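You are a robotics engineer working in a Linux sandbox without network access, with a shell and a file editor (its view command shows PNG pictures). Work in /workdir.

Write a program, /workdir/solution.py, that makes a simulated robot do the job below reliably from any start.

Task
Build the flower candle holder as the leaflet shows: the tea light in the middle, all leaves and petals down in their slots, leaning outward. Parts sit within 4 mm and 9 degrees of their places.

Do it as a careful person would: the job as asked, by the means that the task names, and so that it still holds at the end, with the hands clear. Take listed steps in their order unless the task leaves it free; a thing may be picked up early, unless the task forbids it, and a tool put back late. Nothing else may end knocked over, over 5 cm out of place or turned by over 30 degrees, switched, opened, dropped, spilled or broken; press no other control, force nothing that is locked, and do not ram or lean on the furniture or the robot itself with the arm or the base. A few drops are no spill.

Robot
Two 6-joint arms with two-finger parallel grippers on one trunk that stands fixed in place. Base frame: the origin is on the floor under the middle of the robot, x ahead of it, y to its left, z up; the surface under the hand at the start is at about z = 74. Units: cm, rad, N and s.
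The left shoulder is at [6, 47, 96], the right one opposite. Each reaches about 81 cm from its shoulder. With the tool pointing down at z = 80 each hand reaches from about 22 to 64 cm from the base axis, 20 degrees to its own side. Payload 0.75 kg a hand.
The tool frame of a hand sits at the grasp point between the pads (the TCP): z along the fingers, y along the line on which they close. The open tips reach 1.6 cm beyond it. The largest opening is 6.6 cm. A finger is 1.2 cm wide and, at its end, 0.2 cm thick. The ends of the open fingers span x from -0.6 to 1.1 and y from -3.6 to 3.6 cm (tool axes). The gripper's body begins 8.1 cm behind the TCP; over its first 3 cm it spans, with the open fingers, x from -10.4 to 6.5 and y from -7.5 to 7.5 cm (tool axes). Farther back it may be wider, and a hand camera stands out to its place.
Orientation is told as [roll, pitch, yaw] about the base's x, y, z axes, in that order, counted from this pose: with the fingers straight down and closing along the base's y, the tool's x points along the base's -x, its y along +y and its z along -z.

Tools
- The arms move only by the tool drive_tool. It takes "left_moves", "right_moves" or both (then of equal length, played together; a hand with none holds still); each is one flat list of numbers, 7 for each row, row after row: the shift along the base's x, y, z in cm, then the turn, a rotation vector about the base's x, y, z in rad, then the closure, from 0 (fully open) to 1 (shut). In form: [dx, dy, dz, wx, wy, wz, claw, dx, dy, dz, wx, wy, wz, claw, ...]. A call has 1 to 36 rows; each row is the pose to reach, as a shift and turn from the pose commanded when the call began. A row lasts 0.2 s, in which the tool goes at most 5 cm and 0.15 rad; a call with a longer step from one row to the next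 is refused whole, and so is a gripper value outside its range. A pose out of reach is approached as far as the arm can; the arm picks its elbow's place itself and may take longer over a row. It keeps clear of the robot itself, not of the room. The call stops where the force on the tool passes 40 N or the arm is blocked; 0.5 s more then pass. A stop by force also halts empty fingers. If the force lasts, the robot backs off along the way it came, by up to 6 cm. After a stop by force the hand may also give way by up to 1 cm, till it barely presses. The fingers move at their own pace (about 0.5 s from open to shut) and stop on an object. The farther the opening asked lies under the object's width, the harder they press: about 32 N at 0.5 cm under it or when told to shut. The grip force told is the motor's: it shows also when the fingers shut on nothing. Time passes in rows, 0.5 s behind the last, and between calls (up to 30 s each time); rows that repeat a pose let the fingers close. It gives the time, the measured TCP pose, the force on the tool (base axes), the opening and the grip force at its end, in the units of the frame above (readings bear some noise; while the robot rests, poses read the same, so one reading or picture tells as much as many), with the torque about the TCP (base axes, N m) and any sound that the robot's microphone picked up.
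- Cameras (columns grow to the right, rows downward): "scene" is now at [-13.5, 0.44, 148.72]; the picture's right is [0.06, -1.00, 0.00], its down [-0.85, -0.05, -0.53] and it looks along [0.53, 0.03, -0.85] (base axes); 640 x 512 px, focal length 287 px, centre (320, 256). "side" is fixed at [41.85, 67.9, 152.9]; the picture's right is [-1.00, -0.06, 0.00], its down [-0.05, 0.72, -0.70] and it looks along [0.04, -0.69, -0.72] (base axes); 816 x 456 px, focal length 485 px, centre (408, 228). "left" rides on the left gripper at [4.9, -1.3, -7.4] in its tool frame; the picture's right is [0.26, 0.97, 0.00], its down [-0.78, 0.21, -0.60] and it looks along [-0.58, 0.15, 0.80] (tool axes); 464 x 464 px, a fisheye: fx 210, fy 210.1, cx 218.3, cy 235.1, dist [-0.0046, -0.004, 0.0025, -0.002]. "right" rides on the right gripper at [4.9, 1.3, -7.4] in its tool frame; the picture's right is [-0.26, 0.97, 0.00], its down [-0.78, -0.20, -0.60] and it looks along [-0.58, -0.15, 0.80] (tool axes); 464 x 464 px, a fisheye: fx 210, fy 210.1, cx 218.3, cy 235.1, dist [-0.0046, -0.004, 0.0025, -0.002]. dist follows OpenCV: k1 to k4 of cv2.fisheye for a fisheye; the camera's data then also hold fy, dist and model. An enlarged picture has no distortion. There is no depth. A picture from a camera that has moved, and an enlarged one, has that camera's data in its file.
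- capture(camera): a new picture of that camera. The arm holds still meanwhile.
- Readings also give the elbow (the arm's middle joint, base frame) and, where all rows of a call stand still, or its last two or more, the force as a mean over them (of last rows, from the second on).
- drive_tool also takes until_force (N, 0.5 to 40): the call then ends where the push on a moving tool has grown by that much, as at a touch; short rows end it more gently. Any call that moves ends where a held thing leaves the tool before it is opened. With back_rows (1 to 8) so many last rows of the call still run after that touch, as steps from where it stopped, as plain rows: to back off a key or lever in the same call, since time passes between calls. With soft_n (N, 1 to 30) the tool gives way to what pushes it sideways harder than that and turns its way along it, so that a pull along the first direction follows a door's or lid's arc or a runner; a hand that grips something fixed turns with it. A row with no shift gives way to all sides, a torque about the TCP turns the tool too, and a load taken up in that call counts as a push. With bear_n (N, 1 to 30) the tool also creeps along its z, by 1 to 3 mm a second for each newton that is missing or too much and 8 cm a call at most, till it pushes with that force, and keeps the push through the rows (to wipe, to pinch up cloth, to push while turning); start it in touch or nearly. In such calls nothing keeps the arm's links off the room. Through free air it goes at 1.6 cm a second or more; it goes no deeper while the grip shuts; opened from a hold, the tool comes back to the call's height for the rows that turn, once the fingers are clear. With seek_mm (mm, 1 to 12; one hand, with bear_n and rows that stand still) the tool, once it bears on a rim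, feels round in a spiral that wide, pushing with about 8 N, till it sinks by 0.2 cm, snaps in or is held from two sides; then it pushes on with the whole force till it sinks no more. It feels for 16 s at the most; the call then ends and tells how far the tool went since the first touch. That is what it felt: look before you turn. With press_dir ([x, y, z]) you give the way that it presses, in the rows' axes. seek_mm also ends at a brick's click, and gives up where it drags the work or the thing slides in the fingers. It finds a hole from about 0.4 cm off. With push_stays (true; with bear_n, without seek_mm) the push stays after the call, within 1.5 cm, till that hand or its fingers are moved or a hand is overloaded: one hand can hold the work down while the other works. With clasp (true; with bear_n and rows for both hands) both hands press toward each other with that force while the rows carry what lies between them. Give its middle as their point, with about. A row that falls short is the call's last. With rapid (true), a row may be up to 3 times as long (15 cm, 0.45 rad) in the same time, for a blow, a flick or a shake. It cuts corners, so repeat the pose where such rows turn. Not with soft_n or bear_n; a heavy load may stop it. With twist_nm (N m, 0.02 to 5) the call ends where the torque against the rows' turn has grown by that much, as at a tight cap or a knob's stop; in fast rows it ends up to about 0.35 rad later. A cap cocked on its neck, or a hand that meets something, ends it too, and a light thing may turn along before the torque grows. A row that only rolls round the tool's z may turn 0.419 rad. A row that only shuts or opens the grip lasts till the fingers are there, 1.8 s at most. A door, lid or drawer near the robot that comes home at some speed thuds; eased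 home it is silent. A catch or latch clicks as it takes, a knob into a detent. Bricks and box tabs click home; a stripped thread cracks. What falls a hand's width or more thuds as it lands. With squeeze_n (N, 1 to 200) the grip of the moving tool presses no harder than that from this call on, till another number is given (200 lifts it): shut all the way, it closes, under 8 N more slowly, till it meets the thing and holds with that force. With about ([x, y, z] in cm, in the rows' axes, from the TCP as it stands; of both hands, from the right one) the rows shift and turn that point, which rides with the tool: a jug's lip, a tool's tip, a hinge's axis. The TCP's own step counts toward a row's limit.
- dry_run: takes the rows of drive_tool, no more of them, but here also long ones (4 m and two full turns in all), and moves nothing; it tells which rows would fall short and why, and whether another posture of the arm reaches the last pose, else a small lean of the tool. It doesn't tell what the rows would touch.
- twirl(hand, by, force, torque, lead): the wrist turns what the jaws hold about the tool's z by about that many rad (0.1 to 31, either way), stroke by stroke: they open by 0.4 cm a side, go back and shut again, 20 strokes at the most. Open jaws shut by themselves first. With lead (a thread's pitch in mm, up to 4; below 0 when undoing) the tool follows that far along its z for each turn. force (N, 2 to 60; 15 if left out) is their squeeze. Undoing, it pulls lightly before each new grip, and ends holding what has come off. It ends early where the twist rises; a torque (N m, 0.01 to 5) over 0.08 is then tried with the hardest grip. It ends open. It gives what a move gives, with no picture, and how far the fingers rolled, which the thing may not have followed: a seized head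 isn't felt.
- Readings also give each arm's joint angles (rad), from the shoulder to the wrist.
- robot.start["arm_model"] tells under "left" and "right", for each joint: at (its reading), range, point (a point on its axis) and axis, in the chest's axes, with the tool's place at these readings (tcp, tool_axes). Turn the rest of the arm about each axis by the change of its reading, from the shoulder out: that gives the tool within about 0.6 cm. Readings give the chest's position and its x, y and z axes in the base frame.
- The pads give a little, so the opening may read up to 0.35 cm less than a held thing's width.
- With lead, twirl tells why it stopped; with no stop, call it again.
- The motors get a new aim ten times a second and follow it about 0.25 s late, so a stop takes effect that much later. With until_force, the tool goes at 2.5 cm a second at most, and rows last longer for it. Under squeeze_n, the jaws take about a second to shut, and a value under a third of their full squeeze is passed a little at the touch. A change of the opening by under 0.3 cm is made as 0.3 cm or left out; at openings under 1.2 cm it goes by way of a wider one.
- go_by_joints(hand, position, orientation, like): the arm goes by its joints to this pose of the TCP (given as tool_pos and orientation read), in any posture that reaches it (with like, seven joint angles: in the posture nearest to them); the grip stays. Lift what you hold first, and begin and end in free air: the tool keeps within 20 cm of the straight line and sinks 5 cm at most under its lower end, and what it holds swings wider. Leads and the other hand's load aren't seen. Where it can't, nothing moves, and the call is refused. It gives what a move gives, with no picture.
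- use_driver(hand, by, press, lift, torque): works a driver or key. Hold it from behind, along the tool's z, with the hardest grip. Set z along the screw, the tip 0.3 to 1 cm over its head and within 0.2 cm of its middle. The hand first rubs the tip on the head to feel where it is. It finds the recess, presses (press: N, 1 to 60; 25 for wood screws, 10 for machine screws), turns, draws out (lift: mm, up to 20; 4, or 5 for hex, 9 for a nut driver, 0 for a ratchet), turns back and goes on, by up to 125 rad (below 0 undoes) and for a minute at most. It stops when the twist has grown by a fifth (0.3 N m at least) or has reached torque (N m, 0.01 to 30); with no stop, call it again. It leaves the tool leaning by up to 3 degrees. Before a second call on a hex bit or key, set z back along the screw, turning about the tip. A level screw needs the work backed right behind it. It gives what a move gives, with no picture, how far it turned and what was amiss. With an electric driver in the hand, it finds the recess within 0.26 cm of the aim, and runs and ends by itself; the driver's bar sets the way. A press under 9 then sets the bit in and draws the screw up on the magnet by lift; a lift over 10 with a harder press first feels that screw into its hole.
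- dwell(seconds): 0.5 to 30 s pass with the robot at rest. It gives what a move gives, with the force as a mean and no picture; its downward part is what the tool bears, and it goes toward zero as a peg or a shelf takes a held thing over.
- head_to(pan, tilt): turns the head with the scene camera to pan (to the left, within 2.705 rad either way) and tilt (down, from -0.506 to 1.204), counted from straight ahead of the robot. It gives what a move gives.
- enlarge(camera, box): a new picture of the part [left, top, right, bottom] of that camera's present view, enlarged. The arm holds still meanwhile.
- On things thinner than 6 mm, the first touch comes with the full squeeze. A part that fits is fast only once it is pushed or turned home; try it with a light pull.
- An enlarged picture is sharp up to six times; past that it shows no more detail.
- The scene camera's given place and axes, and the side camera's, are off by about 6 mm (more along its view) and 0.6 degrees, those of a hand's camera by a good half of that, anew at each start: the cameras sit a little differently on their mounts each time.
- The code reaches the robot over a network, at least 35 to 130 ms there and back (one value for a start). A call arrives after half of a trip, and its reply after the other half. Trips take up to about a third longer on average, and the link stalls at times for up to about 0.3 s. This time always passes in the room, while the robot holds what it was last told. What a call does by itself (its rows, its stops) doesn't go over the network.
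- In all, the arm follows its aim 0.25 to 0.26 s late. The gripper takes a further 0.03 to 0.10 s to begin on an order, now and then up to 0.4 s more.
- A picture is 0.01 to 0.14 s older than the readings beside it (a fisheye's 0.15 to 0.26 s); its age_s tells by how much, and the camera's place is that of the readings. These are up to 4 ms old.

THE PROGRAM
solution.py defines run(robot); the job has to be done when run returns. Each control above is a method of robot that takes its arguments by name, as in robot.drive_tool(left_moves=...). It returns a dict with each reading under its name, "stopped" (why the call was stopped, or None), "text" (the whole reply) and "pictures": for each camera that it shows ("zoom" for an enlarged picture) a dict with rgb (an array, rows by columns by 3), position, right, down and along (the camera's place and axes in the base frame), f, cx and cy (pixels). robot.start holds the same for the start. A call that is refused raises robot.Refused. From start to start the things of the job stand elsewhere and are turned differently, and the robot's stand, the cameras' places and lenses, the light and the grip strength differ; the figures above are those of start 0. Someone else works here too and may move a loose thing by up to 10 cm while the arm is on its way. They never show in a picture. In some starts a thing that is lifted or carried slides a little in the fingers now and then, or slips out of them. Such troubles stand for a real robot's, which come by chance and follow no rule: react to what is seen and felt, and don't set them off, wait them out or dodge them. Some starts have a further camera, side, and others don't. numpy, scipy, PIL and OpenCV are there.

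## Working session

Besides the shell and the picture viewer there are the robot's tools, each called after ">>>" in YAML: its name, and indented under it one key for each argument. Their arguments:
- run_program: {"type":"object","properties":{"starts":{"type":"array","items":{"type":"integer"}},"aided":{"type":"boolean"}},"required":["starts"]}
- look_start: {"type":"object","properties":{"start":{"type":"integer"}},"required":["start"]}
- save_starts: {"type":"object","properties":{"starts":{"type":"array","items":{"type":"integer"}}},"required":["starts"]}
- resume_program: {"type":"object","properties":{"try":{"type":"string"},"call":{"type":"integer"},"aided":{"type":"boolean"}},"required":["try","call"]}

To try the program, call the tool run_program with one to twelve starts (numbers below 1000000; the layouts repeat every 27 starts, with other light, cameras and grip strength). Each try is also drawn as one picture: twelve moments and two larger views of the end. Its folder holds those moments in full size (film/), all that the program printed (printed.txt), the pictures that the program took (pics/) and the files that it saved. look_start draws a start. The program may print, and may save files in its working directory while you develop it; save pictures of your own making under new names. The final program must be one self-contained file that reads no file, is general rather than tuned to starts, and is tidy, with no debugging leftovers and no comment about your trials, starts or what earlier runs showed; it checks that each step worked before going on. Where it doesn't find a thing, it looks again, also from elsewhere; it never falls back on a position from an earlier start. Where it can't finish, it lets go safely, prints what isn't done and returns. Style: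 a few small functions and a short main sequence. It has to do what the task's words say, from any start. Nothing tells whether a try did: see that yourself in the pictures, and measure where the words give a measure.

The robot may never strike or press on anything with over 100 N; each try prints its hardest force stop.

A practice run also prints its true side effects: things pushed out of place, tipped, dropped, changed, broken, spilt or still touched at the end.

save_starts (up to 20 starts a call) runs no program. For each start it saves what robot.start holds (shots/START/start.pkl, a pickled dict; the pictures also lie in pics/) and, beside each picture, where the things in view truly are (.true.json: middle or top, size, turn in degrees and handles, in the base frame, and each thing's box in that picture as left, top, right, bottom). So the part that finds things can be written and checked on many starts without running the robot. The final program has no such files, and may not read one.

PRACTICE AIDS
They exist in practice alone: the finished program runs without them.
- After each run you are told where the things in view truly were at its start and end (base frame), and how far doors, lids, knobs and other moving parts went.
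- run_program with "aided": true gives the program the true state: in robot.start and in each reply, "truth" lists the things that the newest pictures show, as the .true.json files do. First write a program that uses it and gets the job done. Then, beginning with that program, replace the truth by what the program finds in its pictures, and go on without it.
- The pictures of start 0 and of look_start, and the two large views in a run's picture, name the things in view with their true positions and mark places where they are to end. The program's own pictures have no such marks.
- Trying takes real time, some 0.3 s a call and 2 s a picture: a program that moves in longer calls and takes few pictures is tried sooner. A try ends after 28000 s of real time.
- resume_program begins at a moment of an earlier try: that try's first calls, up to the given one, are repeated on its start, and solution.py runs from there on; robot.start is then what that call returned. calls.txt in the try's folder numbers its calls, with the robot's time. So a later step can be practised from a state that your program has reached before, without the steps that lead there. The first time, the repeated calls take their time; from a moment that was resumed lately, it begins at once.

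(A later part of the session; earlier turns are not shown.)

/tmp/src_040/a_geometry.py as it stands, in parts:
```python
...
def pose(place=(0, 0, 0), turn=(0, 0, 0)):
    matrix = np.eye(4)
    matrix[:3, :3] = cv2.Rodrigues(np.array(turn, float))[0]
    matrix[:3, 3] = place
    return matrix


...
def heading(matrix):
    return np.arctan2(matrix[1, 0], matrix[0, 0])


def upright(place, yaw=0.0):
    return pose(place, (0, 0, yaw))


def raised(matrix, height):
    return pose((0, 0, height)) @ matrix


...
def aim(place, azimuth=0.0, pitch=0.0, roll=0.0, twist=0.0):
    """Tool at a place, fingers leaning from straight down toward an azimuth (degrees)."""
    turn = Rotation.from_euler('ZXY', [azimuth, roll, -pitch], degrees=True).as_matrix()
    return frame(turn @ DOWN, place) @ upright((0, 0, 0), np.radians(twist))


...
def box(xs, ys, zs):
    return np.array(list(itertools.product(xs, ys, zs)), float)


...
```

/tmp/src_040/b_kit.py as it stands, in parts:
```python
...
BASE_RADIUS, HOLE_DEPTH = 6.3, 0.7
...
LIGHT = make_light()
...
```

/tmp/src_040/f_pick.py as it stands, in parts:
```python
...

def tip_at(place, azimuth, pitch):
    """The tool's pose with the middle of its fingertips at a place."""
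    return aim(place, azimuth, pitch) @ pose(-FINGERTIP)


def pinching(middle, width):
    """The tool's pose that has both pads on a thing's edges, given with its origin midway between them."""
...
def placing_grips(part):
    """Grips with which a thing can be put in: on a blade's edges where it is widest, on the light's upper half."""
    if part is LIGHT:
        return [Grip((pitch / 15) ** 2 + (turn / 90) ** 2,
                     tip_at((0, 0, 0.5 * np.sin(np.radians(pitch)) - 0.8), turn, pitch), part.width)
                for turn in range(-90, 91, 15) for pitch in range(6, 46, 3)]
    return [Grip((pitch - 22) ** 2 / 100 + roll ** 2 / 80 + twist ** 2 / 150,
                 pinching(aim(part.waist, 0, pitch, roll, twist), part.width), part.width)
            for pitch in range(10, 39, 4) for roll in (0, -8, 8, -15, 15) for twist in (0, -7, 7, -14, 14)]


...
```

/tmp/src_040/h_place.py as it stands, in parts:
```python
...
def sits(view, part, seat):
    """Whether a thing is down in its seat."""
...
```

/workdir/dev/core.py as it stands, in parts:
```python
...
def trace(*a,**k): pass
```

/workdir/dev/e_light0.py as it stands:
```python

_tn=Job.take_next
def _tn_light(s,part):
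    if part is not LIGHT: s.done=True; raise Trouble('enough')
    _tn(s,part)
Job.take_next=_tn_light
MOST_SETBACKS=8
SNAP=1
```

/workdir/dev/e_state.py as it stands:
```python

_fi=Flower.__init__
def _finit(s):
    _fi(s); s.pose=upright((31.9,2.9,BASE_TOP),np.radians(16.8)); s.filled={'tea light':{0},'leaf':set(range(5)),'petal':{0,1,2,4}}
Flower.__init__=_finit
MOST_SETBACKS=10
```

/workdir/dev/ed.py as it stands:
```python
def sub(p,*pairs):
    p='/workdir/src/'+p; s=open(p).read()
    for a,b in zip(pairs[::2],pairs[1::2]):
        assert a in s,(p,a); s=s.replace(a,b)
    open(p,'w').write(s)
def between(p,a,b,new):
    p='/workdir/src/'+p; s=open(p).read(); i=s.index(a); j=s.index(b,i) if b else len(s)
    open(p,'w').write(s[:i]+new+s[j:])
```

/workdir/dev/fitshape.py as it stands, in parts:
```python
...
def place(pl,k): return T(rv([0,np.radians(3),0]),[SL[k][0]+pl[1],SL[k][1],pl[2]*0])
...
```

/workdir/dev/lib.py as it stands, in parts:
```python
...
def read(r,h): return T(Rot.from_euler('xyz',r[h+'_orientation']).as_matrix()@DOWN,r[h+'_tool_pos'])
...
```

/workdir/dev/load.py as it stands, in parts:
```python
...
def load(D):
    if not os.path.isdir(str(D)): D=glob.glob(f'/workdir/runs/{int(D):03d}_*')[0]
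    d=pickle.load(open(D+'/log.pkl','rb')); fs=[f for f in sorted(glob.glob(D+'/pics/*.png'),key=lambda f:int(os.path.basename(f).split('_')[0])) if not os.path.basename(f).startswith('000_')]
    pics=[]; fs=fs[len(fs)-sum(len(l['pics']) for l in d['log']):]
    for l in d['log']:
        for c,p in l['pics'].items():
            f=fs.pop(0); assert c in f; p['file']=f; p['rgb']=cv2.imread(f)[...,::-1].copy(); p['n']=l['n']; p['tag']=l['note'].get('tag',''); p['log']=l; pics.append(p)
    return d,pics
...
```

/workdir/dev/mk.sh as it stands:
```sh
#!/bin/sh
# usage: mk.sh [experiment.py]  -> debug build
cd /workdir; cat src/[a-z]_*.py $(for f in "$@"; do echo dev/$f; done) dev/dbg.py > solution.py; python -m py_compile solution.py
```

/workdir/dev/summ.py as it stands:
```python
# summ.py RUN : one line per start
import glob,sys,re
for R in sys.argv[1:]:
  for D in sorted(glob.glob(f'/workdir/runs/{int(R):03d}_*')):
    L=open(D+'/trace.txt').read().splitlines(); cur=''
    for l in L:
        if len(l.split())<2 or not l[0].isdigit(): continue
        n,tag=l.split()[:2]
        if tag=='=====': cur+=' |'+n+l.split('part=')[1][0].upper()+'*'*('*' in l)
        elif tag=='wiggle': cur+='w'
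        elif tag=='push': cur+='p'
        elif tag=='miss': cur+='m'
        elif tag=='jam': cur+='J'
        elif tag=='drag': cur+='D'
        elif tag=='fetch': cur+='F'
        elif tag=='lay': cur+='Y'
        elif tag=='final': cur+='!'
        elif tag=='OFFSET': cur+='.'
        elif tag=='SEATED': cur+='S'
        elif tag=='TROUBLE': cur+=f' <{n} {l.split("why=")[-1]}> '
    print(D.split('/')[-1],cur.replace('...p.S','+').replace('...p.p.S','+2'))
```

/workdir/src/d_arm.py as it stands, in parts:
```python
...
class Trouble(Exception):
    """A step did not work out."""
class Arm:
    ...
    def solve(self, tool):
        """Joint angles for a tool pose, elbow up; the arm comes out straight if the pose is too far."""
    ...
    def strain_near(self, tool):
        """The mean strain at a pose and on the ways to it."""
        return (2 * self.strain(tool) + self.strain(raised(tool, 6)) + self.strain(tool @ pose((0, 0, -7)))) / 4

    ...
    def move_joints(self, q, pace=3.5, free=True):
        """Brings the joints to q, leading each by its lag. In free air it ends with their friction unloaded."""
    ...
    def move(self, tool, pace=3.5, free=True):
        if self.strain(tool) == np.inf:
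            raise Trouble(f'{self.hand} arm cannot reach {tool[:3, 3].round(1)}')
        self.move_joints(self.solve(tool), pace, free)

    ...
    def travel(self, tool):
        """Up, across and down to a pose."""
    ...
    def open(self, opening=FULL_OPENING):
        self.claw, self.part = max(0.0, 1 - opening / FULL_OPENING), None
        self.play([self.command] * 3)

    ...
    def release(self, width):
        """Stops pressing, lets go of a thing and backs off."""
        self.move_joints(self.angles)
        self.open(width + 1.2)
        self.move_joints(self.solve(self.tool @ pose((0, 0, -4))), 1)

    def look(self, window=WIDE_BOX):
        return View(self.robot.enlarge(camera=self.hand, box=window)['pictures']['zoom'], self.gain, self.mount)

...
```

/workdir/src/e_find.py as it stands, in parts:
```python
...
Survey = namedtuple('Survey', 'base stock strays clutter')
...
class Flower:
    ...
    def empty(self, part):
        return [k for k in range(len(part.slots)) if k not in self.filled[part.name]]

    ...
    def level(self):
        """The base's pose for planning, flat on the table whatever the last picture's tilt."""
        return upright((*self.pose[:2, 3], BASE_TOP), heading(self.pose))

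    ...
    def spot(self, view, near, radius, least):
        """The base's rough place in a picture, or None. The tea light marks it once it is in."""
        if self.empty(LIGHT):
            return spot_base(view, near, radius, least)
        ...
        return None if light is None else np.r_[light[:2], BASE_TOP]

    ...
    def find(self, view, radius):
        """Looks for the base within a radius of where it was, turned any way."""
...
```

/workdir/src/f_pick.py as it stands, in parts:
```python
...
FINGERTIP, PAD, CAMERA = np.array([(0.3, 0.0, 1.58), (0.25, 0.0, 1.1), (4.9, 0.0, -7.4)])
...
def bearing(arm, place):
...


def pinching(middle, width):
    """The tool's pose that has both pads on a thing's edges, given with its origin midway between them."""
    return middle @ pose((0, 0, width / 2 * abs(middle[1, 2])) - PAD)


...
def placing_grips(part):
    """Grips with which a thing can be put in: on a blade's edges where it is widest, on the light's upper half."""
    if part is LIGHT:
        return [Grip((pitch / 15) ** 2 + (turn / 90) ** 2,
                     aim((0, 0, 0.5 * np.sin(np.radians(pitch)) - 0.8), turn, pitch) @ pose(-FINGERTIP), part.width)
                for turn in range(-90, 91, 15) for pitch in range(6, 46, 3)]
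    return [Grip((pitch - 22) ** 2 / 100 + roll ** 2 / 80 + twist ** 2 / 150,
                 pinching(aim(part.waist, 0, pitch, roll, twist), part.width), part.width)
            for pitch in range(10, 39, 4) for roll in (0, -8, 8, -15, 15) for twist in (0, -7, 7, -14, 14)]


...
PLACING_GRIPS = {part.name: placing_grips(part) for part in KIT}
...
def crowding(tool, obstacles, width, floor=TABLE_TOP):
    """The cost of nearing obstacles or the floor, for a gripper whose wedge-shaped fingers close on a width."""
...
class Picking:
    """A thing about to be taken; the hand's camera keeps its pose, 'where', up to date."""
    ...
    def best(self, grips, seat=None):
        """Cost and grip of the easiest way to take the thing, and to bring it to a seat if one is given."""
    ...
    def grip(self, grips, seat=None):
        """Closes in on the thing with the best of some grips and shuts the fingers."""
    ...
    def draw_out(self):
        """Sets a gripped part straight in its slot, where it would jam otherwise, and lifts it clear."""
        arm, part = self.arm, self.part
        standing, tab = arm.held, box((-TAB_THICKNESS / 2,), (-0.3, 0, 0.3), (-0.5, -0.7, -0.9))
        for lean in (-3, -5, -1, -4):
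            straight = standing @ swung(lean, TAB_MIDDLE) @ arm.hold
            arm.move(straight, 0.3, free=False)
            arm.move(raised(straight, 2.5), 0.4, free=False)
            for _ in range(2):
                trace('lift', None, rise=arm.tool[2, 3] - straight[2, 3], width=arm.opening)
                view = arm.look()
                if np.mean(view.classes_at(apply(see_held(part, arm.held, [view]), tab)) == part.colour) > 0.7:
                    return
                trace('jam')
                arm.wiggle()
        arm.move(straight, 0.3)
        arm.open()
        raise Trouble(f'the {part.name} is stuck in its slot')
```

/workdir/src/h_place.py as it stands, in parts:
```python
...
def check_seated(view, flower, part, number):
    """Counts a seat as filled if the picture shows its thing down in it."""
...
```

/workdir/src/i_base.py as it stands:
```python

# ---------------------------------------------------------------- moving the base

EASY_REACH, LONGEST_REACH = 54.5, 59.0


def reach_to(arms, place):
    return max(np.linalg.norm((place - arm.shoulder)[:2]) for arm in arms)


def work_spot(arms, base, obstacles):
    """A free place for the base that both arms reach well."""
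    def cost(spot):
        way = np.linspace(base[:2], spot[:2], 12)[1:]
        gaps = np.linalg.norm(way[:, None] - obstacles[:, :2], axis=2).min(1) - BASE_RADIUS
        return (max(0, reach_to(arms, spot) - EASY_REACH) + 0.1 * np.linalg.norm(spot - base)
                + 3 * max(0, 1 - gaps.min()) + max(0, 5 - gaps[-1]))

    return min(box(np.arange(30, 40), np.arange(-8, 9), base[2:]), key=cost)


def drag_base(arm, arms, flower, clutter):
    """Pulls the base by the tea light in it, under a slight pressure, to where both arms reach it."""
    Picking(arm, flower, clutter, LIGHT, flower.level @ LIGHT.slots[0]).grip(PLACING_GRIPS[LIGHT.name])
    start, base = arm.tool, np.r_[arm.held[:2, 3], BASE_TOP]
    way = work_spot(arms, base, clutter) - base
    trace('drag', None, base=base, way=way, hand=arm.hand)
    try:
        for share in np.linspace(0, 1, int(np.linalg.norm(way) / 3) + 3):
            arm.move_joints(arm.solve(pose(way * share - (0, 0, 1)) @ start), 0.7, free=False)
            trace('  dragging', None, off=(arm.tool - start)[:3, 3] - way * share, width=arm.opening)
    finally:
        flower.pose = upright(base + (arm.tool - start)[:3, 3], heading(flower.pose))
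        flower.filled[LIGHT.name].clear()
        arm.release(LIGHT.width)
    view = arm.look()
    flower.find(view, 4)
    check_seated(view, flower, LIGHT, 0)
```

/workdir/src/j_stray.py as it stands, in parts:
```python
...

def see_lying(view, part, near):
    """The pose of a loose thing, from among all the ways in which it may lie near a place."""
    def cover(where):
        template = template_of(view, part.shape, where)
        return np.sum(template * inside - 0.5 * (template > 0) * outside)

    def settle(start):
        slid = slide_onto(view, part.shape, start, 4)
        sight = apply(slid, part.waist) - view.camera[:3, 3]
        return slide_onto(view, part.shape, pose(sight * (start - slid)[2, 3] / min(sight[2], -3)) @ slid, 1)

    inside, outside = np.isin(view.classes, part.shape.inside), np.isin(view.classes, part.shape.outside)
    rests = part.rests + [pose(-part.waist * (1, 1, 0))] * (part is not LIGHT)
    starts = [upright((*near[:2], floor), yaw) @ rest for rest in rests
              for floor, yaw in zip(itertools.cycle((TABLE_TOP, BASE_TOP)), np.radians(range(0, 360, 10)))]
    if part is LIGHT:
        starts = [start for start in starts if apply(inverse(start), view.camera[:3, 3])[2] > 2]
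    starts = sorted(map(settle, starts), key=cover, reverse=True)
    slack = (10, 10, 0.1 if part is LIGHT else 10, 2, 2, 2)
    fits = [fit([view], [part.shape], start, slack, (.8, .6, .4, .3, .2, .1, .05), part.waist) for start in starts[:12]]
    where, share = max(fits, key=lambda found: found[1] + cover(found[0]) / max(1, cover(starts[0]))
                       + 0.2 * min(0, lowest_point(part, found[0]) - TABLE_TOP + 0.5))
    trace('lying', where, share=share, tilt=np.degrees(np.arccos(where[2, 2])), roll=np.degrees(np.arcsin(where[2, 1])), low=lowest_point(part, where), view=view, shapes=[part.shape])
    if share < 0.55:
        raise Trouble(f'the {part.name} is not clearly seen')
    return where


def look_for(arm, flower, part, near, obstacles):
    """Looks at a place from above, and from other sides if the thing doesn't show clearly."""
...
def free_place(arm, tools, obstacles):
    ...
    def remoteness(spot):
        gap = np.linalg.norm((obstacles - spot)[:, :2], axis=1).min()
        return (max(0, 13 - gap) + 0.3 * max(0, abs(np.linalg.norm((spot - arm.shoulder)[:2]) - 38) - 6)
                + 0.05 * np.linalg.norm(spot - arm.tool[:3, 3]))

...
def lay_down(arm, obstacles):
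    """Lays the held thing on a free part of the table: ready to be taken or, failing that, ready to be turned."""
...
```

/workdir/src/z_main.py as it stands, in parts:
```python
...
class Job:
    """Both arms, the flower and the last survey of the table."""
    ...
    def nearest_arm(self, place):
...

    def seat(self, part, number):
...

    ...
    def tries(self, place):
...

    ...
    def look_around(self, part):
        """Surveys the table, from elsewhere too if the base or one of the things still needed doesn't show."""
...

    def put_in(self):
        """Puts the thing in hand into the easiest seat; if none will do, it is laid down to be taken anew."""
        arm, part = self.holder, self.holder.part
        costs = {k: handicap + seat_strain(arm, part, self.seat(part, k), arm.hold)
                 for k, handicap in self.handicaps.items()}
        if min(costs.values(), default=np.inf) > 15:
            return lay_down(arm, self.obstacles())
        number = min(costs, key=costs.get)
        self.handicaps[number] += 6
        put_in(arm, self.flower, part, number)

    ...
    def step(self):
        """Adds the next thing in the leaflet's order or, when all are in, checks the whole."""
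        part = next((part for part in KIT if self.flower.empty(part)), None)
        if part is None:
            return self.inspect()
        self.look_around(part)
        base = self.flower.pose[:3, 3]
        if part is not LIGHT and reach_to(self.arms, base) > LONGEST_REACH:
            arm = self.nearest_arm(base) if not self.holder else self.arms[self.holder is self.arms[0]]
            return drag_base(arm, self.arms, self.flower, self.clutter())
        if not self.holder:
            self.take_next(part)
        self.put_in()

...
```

```bash
cd /workdir/dev; cat > _e.py <<'EOF'
from ed import *
import os
os.remove('/workdir/src/i_base.py')
open('/workdir/src/k_base.py','w').write('''

# ---------------------------------------------------------------- moving the base

EASY_REACH, LONGEST_REACH, LANE = 54.5, 59.0, 10.5


def reach_to(arms, place):
    return max(np.linalg.norm((place - arm.shoulder)[:2]) for arm in arms)


def gap_to(points, place):
    return np.linalg.norm((points - place)[:, :2], axis=1).min()


def sliding_goal(start, radius, obstacles, drawback):
    """The best place to slide a round thing to, straight past obstacles; 'drawback' rates the places themselves."""
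    def cost(spot):
        gaps = tree.query(np.linspace(start[:2], spot[:2], 12)[1:])[0] - radius
        return drawback(spot) + 0.1 * np.linalg.norm(spot - start) + 3 * max(0, 1 - gaps.min()) + max(0, 5 - gaps[-1])

    tree = KDTree(obstacles[:, :2])
    return min(box(range(28, 46), range(-20, 21), start[2:]), key=cost)


def slide_light(picking, goal, pressure):
    """Slides the tea light, and whatever it sits in, to a place; 'pressure' is how far below that the arm aims."""
    picking.grip(PLACING_GRIPS[LIGHT.name])
    arm, start, way = picking.arm, picking.arm.tool, (goal - picking.where[:3, 3]) * (1, 1, 0)
    trace('slide', None, at=picking.where[:3, 3], way=way, hand=arm.hand)
    try:
        for share in np.linspace(0, 1, int(np.linalg.norm(way) / 3) + 3):
            arm.move_joints(arm.solve(pose(way * share - (0, 0, pressure)) @ start), 0.7, free=False)
    finally:
        arm.release(LIGHT.width)


def pull_by_light(arm, flower, clutter, goal):
    """Pulls the base by the tea light in it, and checks that this still sits."""
    slide_light(Picking(arm, flower, clutter, LIGHT, flower.level @ LIGHT.slots[0]), goal, 1)
    flower.pose = upright(goal, heading(flower.pose))
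    flower.filled[LIGHT.name].clear()
    view = arm.look()
    flower.find(view, 4)
    check_seated(view, flower, LIGHT, 0)


def easiest_touch(arm, place, obstacles):
    """Azimuth and pitch of the easiest way to bring the fingertips to a place."""
    def cost(turn, pitch):
        tool = tip_at(place, bearing(arm, place) + turn, pitch)
        return 2 * arm.strain_near(tool) + (pitch / 15) ** 2 + (turn / 90) ** 2 + crowding(tool, obstacles, 0)

    turn, pitch = min(itertools.product(range(-90, 91, 15), range(6, 46, 3)), key=lambda angles: cost(*angles))
    return bearing(arm, place) + turn, pitch


def pull_by_hollow(arm, flower, clutter, goal):
    """Pulls the empty base with the fingertips in its middle."""
    arm.open()
    for height, radius in ((9, 12), (2.5, 3)):
        azimuth, pitch = easiest_touch(arm, flower.level[:3, 3], clutter)
        tool = tip_at(flower.level[:3, 3] + (0, 0, height), azimuth, pitch)
        arm.travel(tool) if height > 5 else arm.move(tool, 2)
        flower.find(arm.look(), radius)
    base = flower.pose[:3, 3]
    trace('drag', None, base=base, goal=goal, azimuth=azimuth, pitch=pitch, hand=arm.hand)
    arm.open(1.0)
    arm.move(tip_at(base + (0, 0, 0.8), azimuth, pitch), 1)
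    way = (goal - base) * (1, 1, 0) * (1 + 1.2 / np.linalg.norm(goal - base))
    for share in np.linspace(0, 1, int(np.linalg.norm(way) / 3) + 3):
        tool = tip_at(base + way * share - (0, 0, HOLE_DEPTH + 1), azimuth, pitch - max(0, pitch - 15) * share)
        arm.move_joints(arm.solve(tool), 0.7, free=False)
    arm.move(raised(arm.tool, 3), 1)
    flower.pose = upright(goal, heading(flower.pose))
''')
sub('f_pick.py','def pinching(','''def tip_at(place, azimuth, pitch):
    """The tool's pose with the middle of its fingertips at a place."""
    return aim(place, azimuth, pitch) @ pose(-FINGERTIP)


def pinching(''','aim((0, 0, 0.5 * np.sin(np.radians(pitch)) - 0.8), turn, pitch) @ pose(-FINGERTIP), part.width)','tip_at((0, 0, 0.5 * np.sin(np.radians(pitch)) - 0.8), turn, pitch), part.width)')
between('z_main.py',"        base = self.flower.pose[:3, 3]\n        if part is not LIGHT","        if not self.holder:\n            self.take_next","""        for _ in range(2):
            if reach_to(self.arms, self.flower.pose[:3, 3]) > LONGEST_REACH:
                self.bring_base_near()
                self.look_around(part)
""")
sub('z_main.py','    def put_in(self):','''    def clear_lane(self, arm, lane):
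        """Slides the loose tea light aside if it stands near a line of points."""
        for near in self.scene.strays[LIGHT.name]:
            if gap_to(lane, near) < LANE:
                clutter, obstacles = self.clutter(but=near), self.obstacles(but=near)
                where = look_for(arm, self.flower, LIGHT, near, obstacles)
                goal = sliding_goal(where[:3, 3], LIGHT.width, obstacles,
                                    lambda spot: 2 * max(0, LANE + 1 - gap_to(lane, spot)) - 0.05 * arm.side * spot[1])
                slide_light(Picking(arm, self.flower, clutter, LIGHT, where), goal, 0)

    def bring_base_near(self):
        """Pulls the base to a free place that both arms reach well."""
        base, clutter = self.flower.level[:3, 3], self.scene.clutter
        goal = sliding_goal(base, BASE_RADIUS, clutter, lambda spot: max(0, reach_to(self.arms, spot) - EASY_REACH))
        arm = min(self.arms, key=lambda arm: (arm is self.holder, arm is not self.nearest_arm(base)))
        if self.flower.empty(LIGHT):
            self.clear_lane(arm, np.linspace(base, goal, 20))
            pull_by_hollow(arm, self.flower, clutter, goal)
        else:
            pull_by_light(arm, self.flower, clutter, goal)

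    def put_in(self):''','''            return lay_down(arm, self.obstacles())
''','''            lay_down(arm, self.obstacles())
            raise Trouble(f'the {part.name} could not be put in as it was held')
''')
sub('j_stray.py','''        gap = np.linalg.norm((obstacles - spot)[:, :2], axis=1).min()
        return (max(0, 13 - gap) + 0.3 * max(0, abs(np.linalg.norm((spot - arm.shoulder)[:2]) - 38) - 6)
''','''        return (max(0, 13 - gap_to(obstacles, spot)) + 0.3 * max(0, abs(reach_to([arm], spot) - 38) - 6)
''')
s=open('/workdir/src/k_base.py').read(); i=s.index('def reach_to'); j=s.index('def sliding_goal'); open('/workdir/src/k_base.py','w').write(s[:i]+s[j:])
sub('j_stray.py','def see_lying(',s[i:j]+'def see_lying(')
EOF
python _e.py; cat > _r3.py <<'EOF'
from core import *
class R: pass
d=pickle.load(open('/workdir/shots/0/start.pkl','rb')); r=R(); r.start=d
J=Job(r); arms=J.arms
for s,sc in pickle.load(open('/tmp/scenes.pkl','rb')).items():
    t=time.time(); J.scene=Survey(**sc); base=sc['base']; J.flower.pose=upright(base); l=sc['strays']['tea light'][0]
    goal=sliding_goal(base,BASE_RADIUS,sc['clutter'],lambda spot:max(0,reach_to(arms,spot)-EASY_REACH)); lane=np.linspace(base,goal,20); arm=J.nearest_arm(base); g=l
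    if gap_to(lane,l)<LANE: g=sliding_goal(l,LIGHT.width,J.obstacles(but=l),lambda spot:2*max(0,LANE+1-gap_to(lane,spot))-0.05*arm.side*spot[1])
    J.flower.pose=upright(goal)
    c=[round(float(Picking(a,J.flower,sc['clutter'],LIGHT,upright((*g[:2],75.65))).best(PLACING_GRIPS['tea light'],J.seat(LIGHT,0))[0]),1) for a in arms]
    print(s,arm.hand,base[:2],'->',goal[:2],l[:2].round(),'->',g[:2].round() if g is not l else '',f'lane {gap_to(lane,g):.1f} clutter {gap_to(sc["clutter"],g):.1f}',c,round(time.time()-t,1))
EOF
python _r3.py
```

```text
1 left [52.75  2.75] -> [32.  0.] [41.  5.] -> [41. 13.] lane 11.7 clutter 12.6 [0.2, 5.0] 0.1
2 right [48.25 -3.75] -> [33.  0.] [52. 13.] ->  lane 16.7 clutter 4.9 [0.2, inf] 0.1
3 left [50.25  0.25] -> [33.  0.] [40. 15.] ->  lane 15.4 clutter 12.3 [0.2, 8.2] 0.1
4 left [53.25 -2.  ] -> [33.  0.] [44. 10.] ->  lane 10.7 clutter 7.8 [0.2, 3.7] 0.1
6 left [48.25 -0.25] -> [33.  0.] [49. 12.] ->  lane 12.4 clutter 5.5 [0.2, inf] 0.1
8 left [45.  1.] -> [33.  0.] [43. 13.] ->  lane 12.1 clutter 6.8 [0.2, 6.1] 0.1
9 right [48.75 -3.75] -> [33.  0.] [51.  8.] ->  lane 12.3 clutter 11.8 [0.2, inf] 0.1
10 left [46.75 -1.75] -> [33.  0.] [46. 14.] ->  lane 15.2 clutter 5.4 [0.2, inf] 0.1
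11 left [47.75 -1.  ] -> [33.  0.] [43. 10.] ->  lane 11.1 clutter 5.5 [0.2, 3.7] 0.1
12 left [47.5 -0.5] -> [33.  0.] [47. 14.] ->  lane 14.7 clutter 5.6 [0.2, inf] 0.1
13 left [46.5  1. ] -> [33.  0.] [32.  0.] -> [32. 12.] lane 12.0 clutter 13.5 [0.2, 1.6] 0.1
14 left [53.5  -0.25] -> [30.  2.] [36.  6.] -> [28. 14.] lane 12.2 clutter 8.8 [0.3, 1.8] 0.1
15 right [50.75 -3.5 ] -> [33.  0.] [50. 11.] ->  lane 13.9 clutter 8.3 [0.2, inf] 0.1
16 left [54.25 -0.5 ] -> [33.  0.] [37. 11.] ->  lane 11.3 clutter 11.5 [0.2, 2.2] 0.1
17 left [53.25  1.5 ] -> [33.  0.] [40. 10.] -> [28. 11.] lane 12.1 clutter 8.8 [0.3, 0.8] 0.1
18 right [52.5 -3.5] -> [33.  0.] [50. 13.] ->  lane 16.2 clutter 6.6 [0.2, inf] 0.1
19 right [47.   -3.25] -> [33.  0.] [33. -0.] -> [ 33. -12.] lane 11.7 clutter 8.9 [1.7, 0.2] 0.1
20 left [46.25 -0.75] -> [33.  0.] [44. 18.] ->  lane 18.6 clutter 5.3 [0.2, inf] 0.1
21 left [47.25 -1.75] -> [33.  0.] [47. 11.] ->  lane 12.6 clutter 10.4 [0.2, 8.1] 0.1
22 left [50.5  -2.75] -> [33.  0.] [34.  1.] -> [31. 12.] lane 12.2 clutter 8.9 [0.2, 1.3] 0.1
23 left [53.5  -0.25] -> [33.  0.] [37. -1.] -> [33. 12.] lane 12.0 clutter 9.2 [0.2, 1.7] 0.1
25 left [49.5   1.25] -> [33.  0.] [35.  7.] -> [35. 12.] lane 11.8 clutter 14.9 [0.2, 2.1] 0.1
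```

```bash
cd /workdir/dev; cat > _e.py <<'EOF'
from ed import *
sub('z_main.py','''            if gap_to(lane, near) < LANE:
''','''            if gap_to(lane, near) < LANE and self.tries(near) < 2:
                self.tried.append(near)
''')
EOF
python _e.py; sed -i "s/elif tag=='drag': cur+='D'/elif tag=='drag': cur+='D'\n        elif tag=='slide': cur+='A'/" summ.py; cd ..; sh dev/mk.sh e_light0.py
```

```text
(no output)
```

>>> run_program:
  starts: [1,13,14,17,19,15,24]
  aided: true

```text
start 1: the program ran to its end; ended at 199 s after 125 calls; force stops 0; side effects: none; picture: runs/043_start1/film.png
truly, at the start (base frame, cm): flower base middle [52.8, 2.5, 75.2], turned -89.0 degrees; yellow tea light middle [40.3, 4.6, 74.7], turned -90.0 degrees; clay leaf middle [54.3, 33.2, 77.0], turned -81.0 degrees; clay leaf middle [55.5, 25.3, 77.0], turned -81.0 degrees; clay leaf middle [56.7, 17.4, 77.0], turned -81.0 degrees; clay leaf middle [63.8, 30.6, 77.0], turned -81.0 degrees; clay leaf middle [65.0, 22.7, 77.0], turned -81.0 degrees; clay petal middle [45.3, -8.6, 77.8], turned -100.0 degrees; clay petal middle [43.9, -16.5, 77.9], turned -100.0 degrees; clay petal middle [42.5, -24.4, 77.8], turned -100.0 degrees; clay petal middle [53.4, -14.1, 77.8], turned -100.0 degrees; clay petal middle [52.1, -22.0, 77.8], turned -100.0 degrees; leaf stand middle [57.7, 25.6, 74.9], turned -81.0 degrees; petal stand middle [46.2, -16.9, 74.9], turned -100.0 degrees
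truly, at the end (base frame, cm): flower base middle [33.3, -1.3, 75.2], turned -85.0 degrees; yellow tea light middle [33.3, -1.3, 76.4], turned -106.0 degrees; clay leaf middle [54.3, 33.2, 77.0], turned -81.0 degrees; clay leaf middle [55.5, 25.3, 77.0], turned -81.0 degrees; clay leaf middle [56.7, 17.4, 77.0], turned -81.0 degrees; clay leaf middle [63.8, 30.6, 77.0], turned -81.0 degrees; clay leaf middle [65.0, 22.7, 77.0], turned -81.0 degrees; clay petal middle [45.3, -8.6, 77.8], turned -100.0 degrees; clay petal middle [43.9, -16.5, 77.9], turned -100.0 degrees; clay petal middle [42.5, -24.4, 77.8], turned -100.0 degrees; clay petal middle [53.4, -14.1, 77.8], turned -100.0 degrees; clay petal middle [52.1, -22.0, 77.8], turned -100.0 degrees; leaf stand middle [57.7, 25.6, 74.9], turned -81.0 degrees; petal stand middle [46.2, -16.9, 74.9], turned -100.0 degrees
calls 125 pictures 33 clock [199.4] cpu 7

start 13: the program ran to its end; ended at 184 s after 120 calls; force stops 0; side effects: none; picture: runs/043_start13/film.png
truly, at the start (base frame, cm): flower base middle [47.2, 0.4, 75.2], turned -110.0 degrees; yellow tea light middle [32.7, -0.3, 74.7], turned -81.0 degrees; clay leaf middle [47.9, 38.3, 77.0], turned -106.0 degrees; clay leaf middle [45.7, 30.6, 77.0], turned -106.0 degrees; clay leaf middle [43.6, 22.9, 77.0], turned -106.0 degrees; clay leaf middle [55.5, 32.0, 77.0], turned -106.0 degrees; clay leaf middle [53.3, 24.3, 77.0], turned -106.0 degrees; clay petal middle [41.8, -21.8, 77.8], turned -56.0 degrees; clay petal middle [46.2, -28.4, 77.9], turned -56.0 degrees; clay petal middle [50.7, -35.0, 77.8], turned -56.0 degrees; clay petal middle [51.5, -20.1, 77.8], turned -56.0 degrees; clay petal middle [55.9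, -26.7, 77.8], turned -56.0 degrees; leaf stand middle [47.9, 30.0, 74.9], turned -106.0 degrees; petal stand middle [48.2, -27.1, 74.9], turned -56.0 degrees
truly, at the end (base frame, cm): flower base middle [33.7, -1.6, 75.2], turned -110.0 degrees; yellow tea light middle [33.7, -1.7, 76.4], turned -88.0 degrees; clay leaf middle [47.9, 38.3, 77.0], turned -106.0 degrees; clay leaf middle [45.7, 30.6, 77.0], turned -106.0 degrees; clay leaf middle [43.6, 22.9, 77.0], turned -106.0 degrees; clay leaf middle [55.5, 32.0, 77.0], turned -106.0 degrees; clay leaf middle [53.3, 24.3, 77.0], turned -106.0 degrees; clay petal middle [41.8, -21.8, 77.8], turned -56.0 degrees; clay petal middle [46.2, -28.4, 77.9], turned -56.0 degrees; clay petal middle [50.7, -35.0, 77.8], turned -56.0 degrees; clay petal middle [51.5, -20.1, 77.8], turned -56.0 degrees; clay petal middle [55.9, -26.7, 77.8], turned -56.0 degrees; leaf stand middle [47.9, 30.0, 74.9], turned -106.0 degrees; petal stand middle [48.2, -27.1, 74.9], turned -56.0 degrees
calls 120 pictures 31 clock [183.8] cpu 7

start 14: the program ran to its end; ended at 186 s after 116 calls; force stops 0; side effects: none; picture: runs/043_start14/film.png
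truly, at the start (base frame, cm): flower base middle [54.1, -0.1, 75.2], turned -80.0 degrees; yellow tea light middle [36.5, 6.2, 74.7], turned -53.0 degrees; clay leaf middle [41.7, 37.6, 77.0], turned -118.0 degrees; clay leaf middle [37.9, 30.6, 77.0], turned -118.0 degrees; clay leaf middle [34.1, 23.5, 77.0], turned -118.0 degrees; clay leaf middle [47.7, 29.8, 77.0], turned -118.0 degrees; clay leaf middle [43.9, 22.8, 77.0], turned -118.0 degrees; clay petal middle [36.6, -10.0, 77.8], turned -104.0 degrees; clay petal middle [34.6, -17.8, 77.9], turned -104.0 degrees; clay petal middle [32.6, -25.6, 77.8], turned -104.0 degrees; clay petal middle [44.3, -16.1, 77.8], turned -104.0 degrees; clay petal middle [42.4, -23.9, 77.8], turned -104.0 degrees; petal stand middle [36.9, -18.4, 74.9], turned -104.0 degrees; leaf stand middle [39.9, 29.5, 74.9], turned -118.0 degrees
truly, at the end (base frame, cm): flower base middle [31.2, 1.5, 75.2], turned -75.0 degrees; yellow tea light middle [31.2, 1.5, 76.4], turned -29.0 degrees; clay leaf middle [41.7, 37.6, 77.0], turned -118.0 degrees; clay leaf middle [37.9, 30.6, 77.0], turned -118.0 degrees; clay leaf middle [34.1, 23.5, 77.0], turned -118.0 degrees; clay leaf middle [47.7, 29.8, 77.0], turned -118.0 degrees; clay leaf middle [43.9, 22.8, 77.0], turned -118.0 degrees; clay petal middle [36.6, -10.0, 77.8], turned -104.0 degrees; clay petal middle [34.6, -17.8, 77.9], turned -104.0 degrees; clay petal middle [32.6, -25.6, 77.8], turned -104.0 degrees; clay petal middle [44.3, -16.1, 77.8], turned -104.0 degrees; clay petal middle [42.4, -23.9, 77.8], turned -104.0 degrees; leaf stand middle [39.9, 29.5, 74.9], turned -118.0 degrees; petal stand middle [36.9, -18.4, 74.9], turned -104.0 degrees
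calls 116 pictures 27 clock [186.3] cpu 7

start 17: the program ran to its end; ended at 195 s after 121 calls; force stops 0; side effects: none; picture: runs/043_start17/film.png
truly, at the start (base frame, cm): flower base middle [53.2, 2.0, 75.2], turned -94.0 degrees; yellow tea light middle [39.7, 10.3, 74.7], turned -90.0 degrees; clay leaf middle [37.6, 36.5, 77.0], turned -95.0 degrees; clay leaf middle [36.8, 28.5, 77.0], turned -95.0 degrees; clay leaf middle [36.1, 20.6, 77.0], turned -95.0 degrees; clay leaf middle [46.2, 31.7, 77.0], turned -95.0 degrees; clay leaf middle [45.4, 23.7, 77.0], turned -95.0 degrees; clay petal middle [47.7, -17.1, 77.8], turned -129.0 degrees; clay petal middle [42.7, -23.3, 77.9], turned -129.0 degrees; clay petal middle [37.6, -29.5, 77.8], turned -129.0 degrees; clay petal middle [52.2, -25.8, 77.8], turned -129.0 degrees; clay petal middle [47.1, -32.0, 77.8], turned -129.0 degrees; leaf stand middle [39.1, 28.3, 74.9], turned -95.0 degrees; petal stand middle [44.5, -24.7, 74.9], turned -129.0 degrees; leaflet middle [66.9, 41.9, 87.3], turned -106.0 degrees
truly, at the end (base frame, cm): flower base middle [34.2, -1.9, 75.2], turned -92.0 degrees; yellow tea light middle [34.2, -1.8, 76.4], turned -65.0 degrees; clay leaf middle [37.6, 36.5, 77.0], turned -95.0 degrees; clay leaf middle [36.8, 28.5, 77.0], turned -95.0 degrees; clay leaf middle [36.1, 20.6, 77.0], turned -95.0 degrees; clay leaf middle [46.2, 31.7, 77.0], turned -95.0 degrees; clay leaf middle [45.4, 23.7, 77.0], turned -95.0 degrees; clay petal middle [47.7, -17.1, 77.8], turned -129.0 degrees; clay petal middle [42.7, -23.3, 77.9], turned -129.0 degrees; clay petal middle [37.6, -29.5, 77.8], turned -129.0 degrees; clay petal middle [52.2,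 -25.8, 77.8], turned -129.0 degrees; clay petal middle [47.1, -32.0, 77.8], turned -129.0 degrees; leaf stand middle [39.1, 28.3, 74.9], turned -95.0 degrees; petal stand middle [44.5, -24.7, 74.9], turned -129.0 degrees; leaflet middle [66.9, 41.9, 87.3], turned -106.0 degrees
calls 121 pictures 30 clock [195.3] cpu 7

start 19: the program ran to its end; ended at 180 s after 117 calls; force stops 0; side effects: none; picture: runs/043_start19/film.png
truly, at the start (base frame, cm): flower base middle [47.5, -2.7, 75.2], turned -109.0 degrees; yellow tea light middle [33.2, 0.3, 74.7], turned -79.0 degrees; clay leaf middle [54.7, 39.6, 77.0], turned -104.0 degrees; clay leaf middle [52.7, 31.8, 77.0], turned -104.0 degrees; clay leaf middle [50.8, 24.1, 77.0], turned -104.0 degrees; clay leaf middle [62.4, 33.5, 77.0], turned -104.0 degrees; clay leaf middle [60.5, 25.7, 77.0], turned -104.0 degrees; clay petal middle [43.7, -18.4, 77.8], turned -98.0 degrees; clay petal middle [42.5, -26.3, 77.9], turned -98.0 degrees; clay petal middle [41.4, -34.2, 77.8], turned -98.0 degrees; clay petal middle [52.0, -23.6, 77.8], turned -98.0 degrees; clay petal middle [50.9, -31.5, 77.8], turned -98.0 degrees; petal stand middle [44.9, -26.7, 74.9], turned -98.0 degrees; leaf stand middle [54.9, 31.3, 74.9], turned -104.0 degrees
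truly, at the end (base frame, cm): flower base middle [34.7, 0.7, 75.2], turned -103.0 degrees; yellow tea light middle [34.8, 0.7, 76.4], turned -70.0 degrees; clay leaf middle [54.7, 39.6, 77.0], turned -104.0 degrees; clay leaf middle [52.7, 31.8, 77.0], turned -104.0 degrees; clay leaf middle [50.8, 24.1, 77.0], turned -104.0 degrees; clay leaf middle [62.4, 33.5, 77.0], turned -104.0 degrees; clay leaf middle [60.5, 25.7, 77.0], turned -104.0 degrees; clay petal middle [43.7, -18.4, 77.8], turned -98.0 degrees; clay petal middle [42.5, -26.3, 77.9], turned -98.0 degrees; clay petal middle [41.4, -34.2, 77.8], turned -98.0 degrees; clay petal middle [52.0, -23.6, 77.8], turned -98.0 degrees; clay petal middle [50.9, -31.5, 77.8], turned -98.0 degrees; petal stand middle [44.9, -26.7, 74.9], turned -98.0 degrees; leaf stand middle [54.9, 31.3, 74.9], turned -104.0 degrees
calls 117 pictures 29 clock [180.4] cpu 7

start 15: the program ran to its end; ended at 150 s after 94 calls; force stops 0; side effects: none; picture: runs/043_start15/film.png
truly, at the start (base frame, cm): flower base middle [52.2, -4.8, 75.2], turned -56.0 degrees; yellow tea light middle [51.3, 9.5, 74.7], turned -76.0 degrees; clay leaf middle [51.8, 35.4, 77.0], turned -94.0 degrees; clay leaf middle [51.3, 27.4, 77.0], turned -94.0 degrees; clay leaf middle [50.8, 19.5, 77.0], turned -94.0 degrees; clay leaf middle [60.6, 30.8, 77.0], turned -94.0 degrees; clay leaf middle [60.0, 22.9, 77.0], turned -94.0 degrees; clay petal middle [49.6, -21.2, 77.8], turned -64.0 degrees; clay petal middle [53.1, -28.4, 77.9], turned -64.0 degrees; clay petal middle [56.6, -35.5, 77.8], turned -64.0 degrees; clay petal middle [59.4, -20.8, 77.8], turned -64.0 degrees; clay petal middle [62.9, -28.0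, 77.8], turned -64.0 degrees; leaf stand middle [53.5, 27.3, 74.9], turned -94.0 degrees; petal stand middle [55.2, -27.3, 74.9], turned -64.0 degrees
truly, at the end (base frame, cm): flower base middle [34.8, -0.2, 75.2], turned -54.0 degrees; yellow tea light middle [34.8, -0.2, 76.4], turned -95.0 degrees; clay leaf middle [51.8, 35.4, 77.0], turned -94.0 degrees; clay leaf middle [51.3, 27.4, 77.0], turned -94.0 degrees; clay leaf middle [50.8, 19.5, 77.0], turned -94.0 degrees; clay leaf middle [60.6, 30.8, 77.0], turned -94.0 degrees; clay leaf middle [60.0, 22.9, 77.0], turned -94.0 degrees; clay petal middle [49.6, -21.2, 77.8], turned -64.0 degrees; clay petal middle [53.1, -28.4, 77.9], turned -64.0 degrees; clay petal middle [56.6, -35.5, 77.8], turned -64.0 degrees; clay petal middle [59.4, -20.8, 77.8], turned -64.0 degrees; clay petal middle [62.9, -28.0, 77.8], turned -64.0 degrees; leaf stand middle [53.5, 27.3, 74.9], turned -94.0 degrees; petal stand middle [55.2, -27.3, 74.9], turned -64.0 degrees
calls 94 pictures 25 clock [150.2] cpu 5

start 24: the program ran to its end; ended at 180 s after 117 calls; force stops 0; side effects: none; picture: runs/043_start24/film.png
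truly, at the start (base frame, cm): flower base middle [48.3, -0.7, 75.2], turned -113.0 degrees; yellow tea light middle [32.4, 4.6, 74.7], turned -92.0 degrees; clay leaf middle [36.4, 35.1, 77.0], turned -50.0 degrees; clay leaf middle [41.5, 28.9, 77.0], turned -50.0 degrees; clay leaf middle [46.6, 22.8, 77.0], turned -50.0 degrees; clay leaf middle [45.9, 37.7, 77.0], turned -50.0 degrees; clay leaf middle [51.0, 31.6, 77.0], turned -50.0 degrees; clay petal middle [63.5, -19.1, 77.8], turned -105.0 degrees; clay petal middle [61.5, -26.9, 77.9], turned -105.0 degrees; clay petal middle [59.4, -34.6, 77.8], turned -105.0 degrees; clay petal middle [71.2, -25.3, 77.8], turned -105.0 degrees; clay petal middle [69.2, -33.0, 77.8], turned -105.0 degrees; leaf stand middle [43.2, 30.3, 74.9], turned -50.0 degrees; leaflet middle [75.0, 36.4, 87.3], turned -109.0 degrees
truly, at the end (base frame, cm): flower base middle [33.8, 0.0, 75.2], turned -111.0 degrees; yellow tea light middle [33.9, -0.1, 76.4], turned -100.0 degrees; clay leaf middle [36.4, 35.1, 77.0], turned -50.0 degrees; clay leaf middle [41.5, 28.9, 77.0], turned -50.0 degrees; clay leaf middle [46.6, 22.8, 77.0], turned -50.0 degrees; clay leaf middle [45.9, 37.7, 77.0], turned -50.0 degrees; clay leaf middle [51.0, 31.6, 77.0], turned -50.0 degrees; clay petal middle [63.5, -19.1, 77.8], turned -105.0 degrees; clay petal middle [61.5, -26.9, 77.9], turned -105.0 degrees; clay petal middle [59.4, -34.6, 77.8], turned -105.0 degrees; clay petal middle [71.2, -25.3, 77.8], turned -105.0 degrees; clay petal middle [69.2, -33.0, 77.8], turned -105.0 degrees; leaf stand middle [43.2, 30.3, 74.9], turned -50.0 degrees; petal stand middle [63.7, -27.5, 74.9], turned -105.0 degrees; leaflet middle [75.0,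 36.4, 87.3], turned -109.0 degrees
calls 117 pictures 30 clock [180.0] cpu 7
```

```bash
cd /workdir; python dev/summ.py 43; grep -h "slide\|drag\|survey" runs/043_*/trace.txt | cut -c1-130
```

```text
043_start1 AD |68T*...m..w.p.S <121 enough> 
043_start13 AD |67T*...m..w.p.S <116 enough> 
043_start14 AD |70T*...w.p.S <112 enough> 
043_start15 D |44T*...w.p.S <90 enough> 
043_start17 AD |73T*...w.p.S <117 enough> 
043_start19 AD |67T*...w.p.S <113 enough> 
043_start24 AD |68T*...m..p.S <113 enough> 
16 survey  base=[52.75  2.75 76.4 ] stock=[0, 5, 5] strays=[[[41.0, 5.0]], 0, 0]
30 slide  at=[40.13  5.05 75.63] way=[-0.13  7.95  0.  ] hand=left
45 drag  base=[52.8   2.7  76.34] goal=[32.   0.  76.4] azimuth=-43.59 pitch=18 hand=left
64 survey  base=[33.   -0.75 76.4 ] stock=[0, 5, 5] strays=[[[40.0, 13.0]], 0, 0]
121 survey  base=[33.25 -1.25 76.4 ] stock=[0, 5, 5] strays=[0, 0, 0]
16 survey  base=[46.5  1.  76.4] stock=[0, 5, 5] strays=[[[32.0, 0.0]], 0, 0]
30 slide  at=[32.92  0.62 75.74] way=[ 0.08 11.38  0.  ] hand=left
46 drag  base=[47.44  1.15 76.3 ] goal=[33.   0.  76.4] azimuth=-47.77 pitch=12 hand=left
63 survey  base=[33.25 -1.   76.4 ] stock=[0, 5, 5] strays=[[[33.0, 12.0]], 0, 0]
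116 survey  base=[33.   -1.25 76.4 ] stock=[0, 5, 5] strays=[0, 0, 0]
16 survey  base=[53.5  -0.25 76.4 ] stock=[0, 5, 5] strays=[[[36.0, 6.0]], 0, 0]
30 slide  at=[36.36  5.95 75.66] way=[-8.36  8.05  0.  ] hand=left
46 drag  base=[54.13 -0.63 76.37] goal=[30.   2.  76.4] azimuth=-44.49 pitch=27 hand=left
66 survey  base=[30.5  1.5 76.4] stock=[0, 5, 5] strays=[[[28.0, 14.0]], 0, 0]
112 survey  base=[30.75  1.   76.4 ] stock=[0, 5, 5] strays=[0, 0, 0]
16 survey  base=[50.5 -3.5 76.4] stock=[0, 5, 5] strays=[[[50.0, 11.0]], 0, 0]
22 drag  base=[52.22 -4.55 76.54] goal=[33.   0.  76.4] azimuth=42.36 pitch=15 hand=right
40 survey  base=[33.5  1.  76.4] stock=[0, 5, 5] strays=[[[50.0, 11.0]], 0, 0]
90 survey  base=[33.5   0.75 76.4 ] stock=[0, 5, 5] strays=[0, 0, 0]
16 survey  base=[53.25  1.5  76.4 ] stock=[0, 5, 5] strays=[[[40.0, 10.0]], 0, 0]
34 slide  at=[39.92 10.88 75.65] way=[-11.92   0.12  -0.  ] hand=left
50 drag  base=[53.43  2.62 75.99] goal=[33.   0.  76.4] azimuth=-42.68 pitch=18 hand=left
69 survey  base=[34.25 -2.   76.4 ] stock=[0, 5, 5] strays=[[[28.0, 10.0]], 0, 0]
117 survey  base=[34.5 -2.5 76.4] stock=[0, 5, 5] strays=[0, 0, 0]
16 survey  base=[47.   -3.25 76.4 ] stock=[0, 5, 5] strays=[[[33.0, -0.0]], 0, 0]
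30 slide  at=[33.07 -0.07 75.74] way=[ -0.07 -11.93   0.  ] hand=right
46 drag  base=[47.35 -2.76 76.44] goal=[33.   0.  76.4] azimuth=47.26 pitch=9 hand=right
63 survey  base=[34.   0.  76.4] stock=[0, 5, 5] strays=[[[33.0, -12.0]], 0, 0]
113 survey  base=[34.25  0.25 76.4 ] stock=[0, 5, 5] strays=[0, 0, 0]
16 survey  base=[47.    1.25 76.4 ] stock=[0, 5, 5] strays=[[[32.0, 6.0]], 0, 0]
32 slide  at=[32.23  4.38 75.86] way=[-0.23  7.62  0.  ] hand=left
47 drag  base=[48.23 -1.06 76.63] goal=[33.   0.  76.4] azimuth=-48.97 pitch=18 hand=left
64 survey  base=[32.75  1.75 76.4 ] stock=[0, 5, 5] strays=[[[31.0, 14.0]], 0, 0]
113 survey  base=[32.75  1.75 76.4 ] stock=[0, 5, 5] strays=[0, 0, 0]
```

```bash
cd /workdir; grep " base \[" runs/038_start22/trace.txt | tail -1 | cut -c1-120; grep "part=petal " runs/038_start22/trace.txt | cut -c1-100; sed -n 716,724p runs/038_start22/calls.txt; sed -n 410,418p runs/038_start22/trace.txt | cut -c1-150
```

```text
641 base [35.66 -0.04 76.72] [-1.  -3.5 20. ] share=0.74 moved=[0.27 0.19 0.24] yaw=2.00
333 =====  part=petal cost=0.00 number=4
376 =====  part=petal cost=0.07 number=2
419 =====  part=petal cost=1.91 number=3
569 =====  part=petal cost=0.20 number=1
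623 =====  part=petal cost=0.37 number=0
716 1237.9 s drive_tool
717 1239.5 s drive_tool
718 1240.9 s drive_tool
719 1243.4 s drive_tool
720 1244.8 s drive_tool
721 1247.3 s drive_tool
722 1252.3 s drive_tool
723 1254.5 s drive_tool
724 1254.6 s enlarge
713   down  depth=1.00 lag=0.06 force=3.80
714   down  depth=1.25 lag=-0.07 force=3.20
715   down  depth=1.50 lag=0.11 force=5.90
716   down  depth=1.75 lag=0.34 force=9.10
717   laid  z=-0.58 snap=None
724 lying [ 49.23 -44.42  75.08] [-56.6  41.9  93.4] share=0.95 tilt=61.76 roll=-0.90 low=73.77
724 =====  part=petal* cost=4.00 number=None ready=True hand=right
724 fetch 
729 loose [ 49.32 -44.84  75.16] [-57.3  43.2  92.3] share=0.96 moved=[ 0.09 -0.42  0.08]
```

```bash
cd /workdir; sed -i 's/upright((31.9,2.9,BASE_TOP),np.radians(16.8))/upright((35.6,0,BASE_TOP),np.radians(20))/' dev/e_state.py; sh dev/mk.sh e_state.py
```

```text
(no output)
```

>>> resume_program:
  try: "038_start22"
  call: 724
  aided: true

```text
start 22: the program ran to its end; ended at 1660 s after 222 calls; force stops 0; side effects: none; picture: runs/044_start22/film.png
truly, at the start (base frame, cm): flower base middle [50.5, -3.5, 75.2], turned -72.0 degrees; yellow tea light middle [33.6, 0.7, 74.7], turned -83.0 degrees; clay leaf middle [41.9, 36.2, 77.0], turned -109.0 degrees; clay leaf middle [39.3, 28.6, 77.0], turned -109.0 degrees; clay leaf middle [36.7, 21.0, 77.0], turned -109.0 degrees; clay leaf middle [49.1, 29.5, 77.0], turned -109.0 degrees; clay leaf middle [46.5, 21.9, 77.0], turned -109.0 degrees; clay petal middle [53.7, -19.4, 77.8], turned -59.0 degrees; clay petal middle [57.8, -26.3, 77.9], turned -59.0 degrees; clay petal middle [61.9, -33.1, 77.8], turned -59.0 degrees; clay petal middle [63.4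, -18.2, 77.8], turned -59.0 degrees; clay petal middle [67.5, -25.1, 77.8], turned -59.0 degrees; leaf stand middle [41.4, 27.9, 74.9], turned -109.0 degrees
truly, at the end (base frame, cm): flower base middle [35.4, -0.9, 75.2], turned -73.0 degrees; yellow tea light middle [35.4, -0.9, 76.4], turned -74.0 degrees; clay leaf middle [31.3, 5.0, 77.6], turned 35.0 degrees; clay leaf middle [39.7, 4.8, 77.6], turned -37.0 degrees; clay leaf middle [28.5, -3.0, 77.6], turned 107.0 degrees; clay leaf middle [42.1, -3.2, 77.6], turned -109.0 degrees; clay leaf middle [35.2, -8.0, 77.6], turned 179.0 degrees; clay petal middle [38.4, -5.2, 78.5], turned -145.0 degrees; clay petal middle [30.4, 0.8, 78.5], turned 71.0 degrees; clay petal middle [32.2, -5.0, 78.5], turned 143.0 degrees; clay petal middle [35.5, 4.4, 78.5], turned -1.0 degrees; clay petal middle [40.4, 0.6, 78.4], turned -73.0 degrees; leaf stand middle [41.4, 27.9, 74.9], turned -109.0 degrees; petal stand middle [60.0, -25.1, 74.9], turned -60.0 degrees
calls 221 pictures 49 clock [1660.2] cpu 57
```

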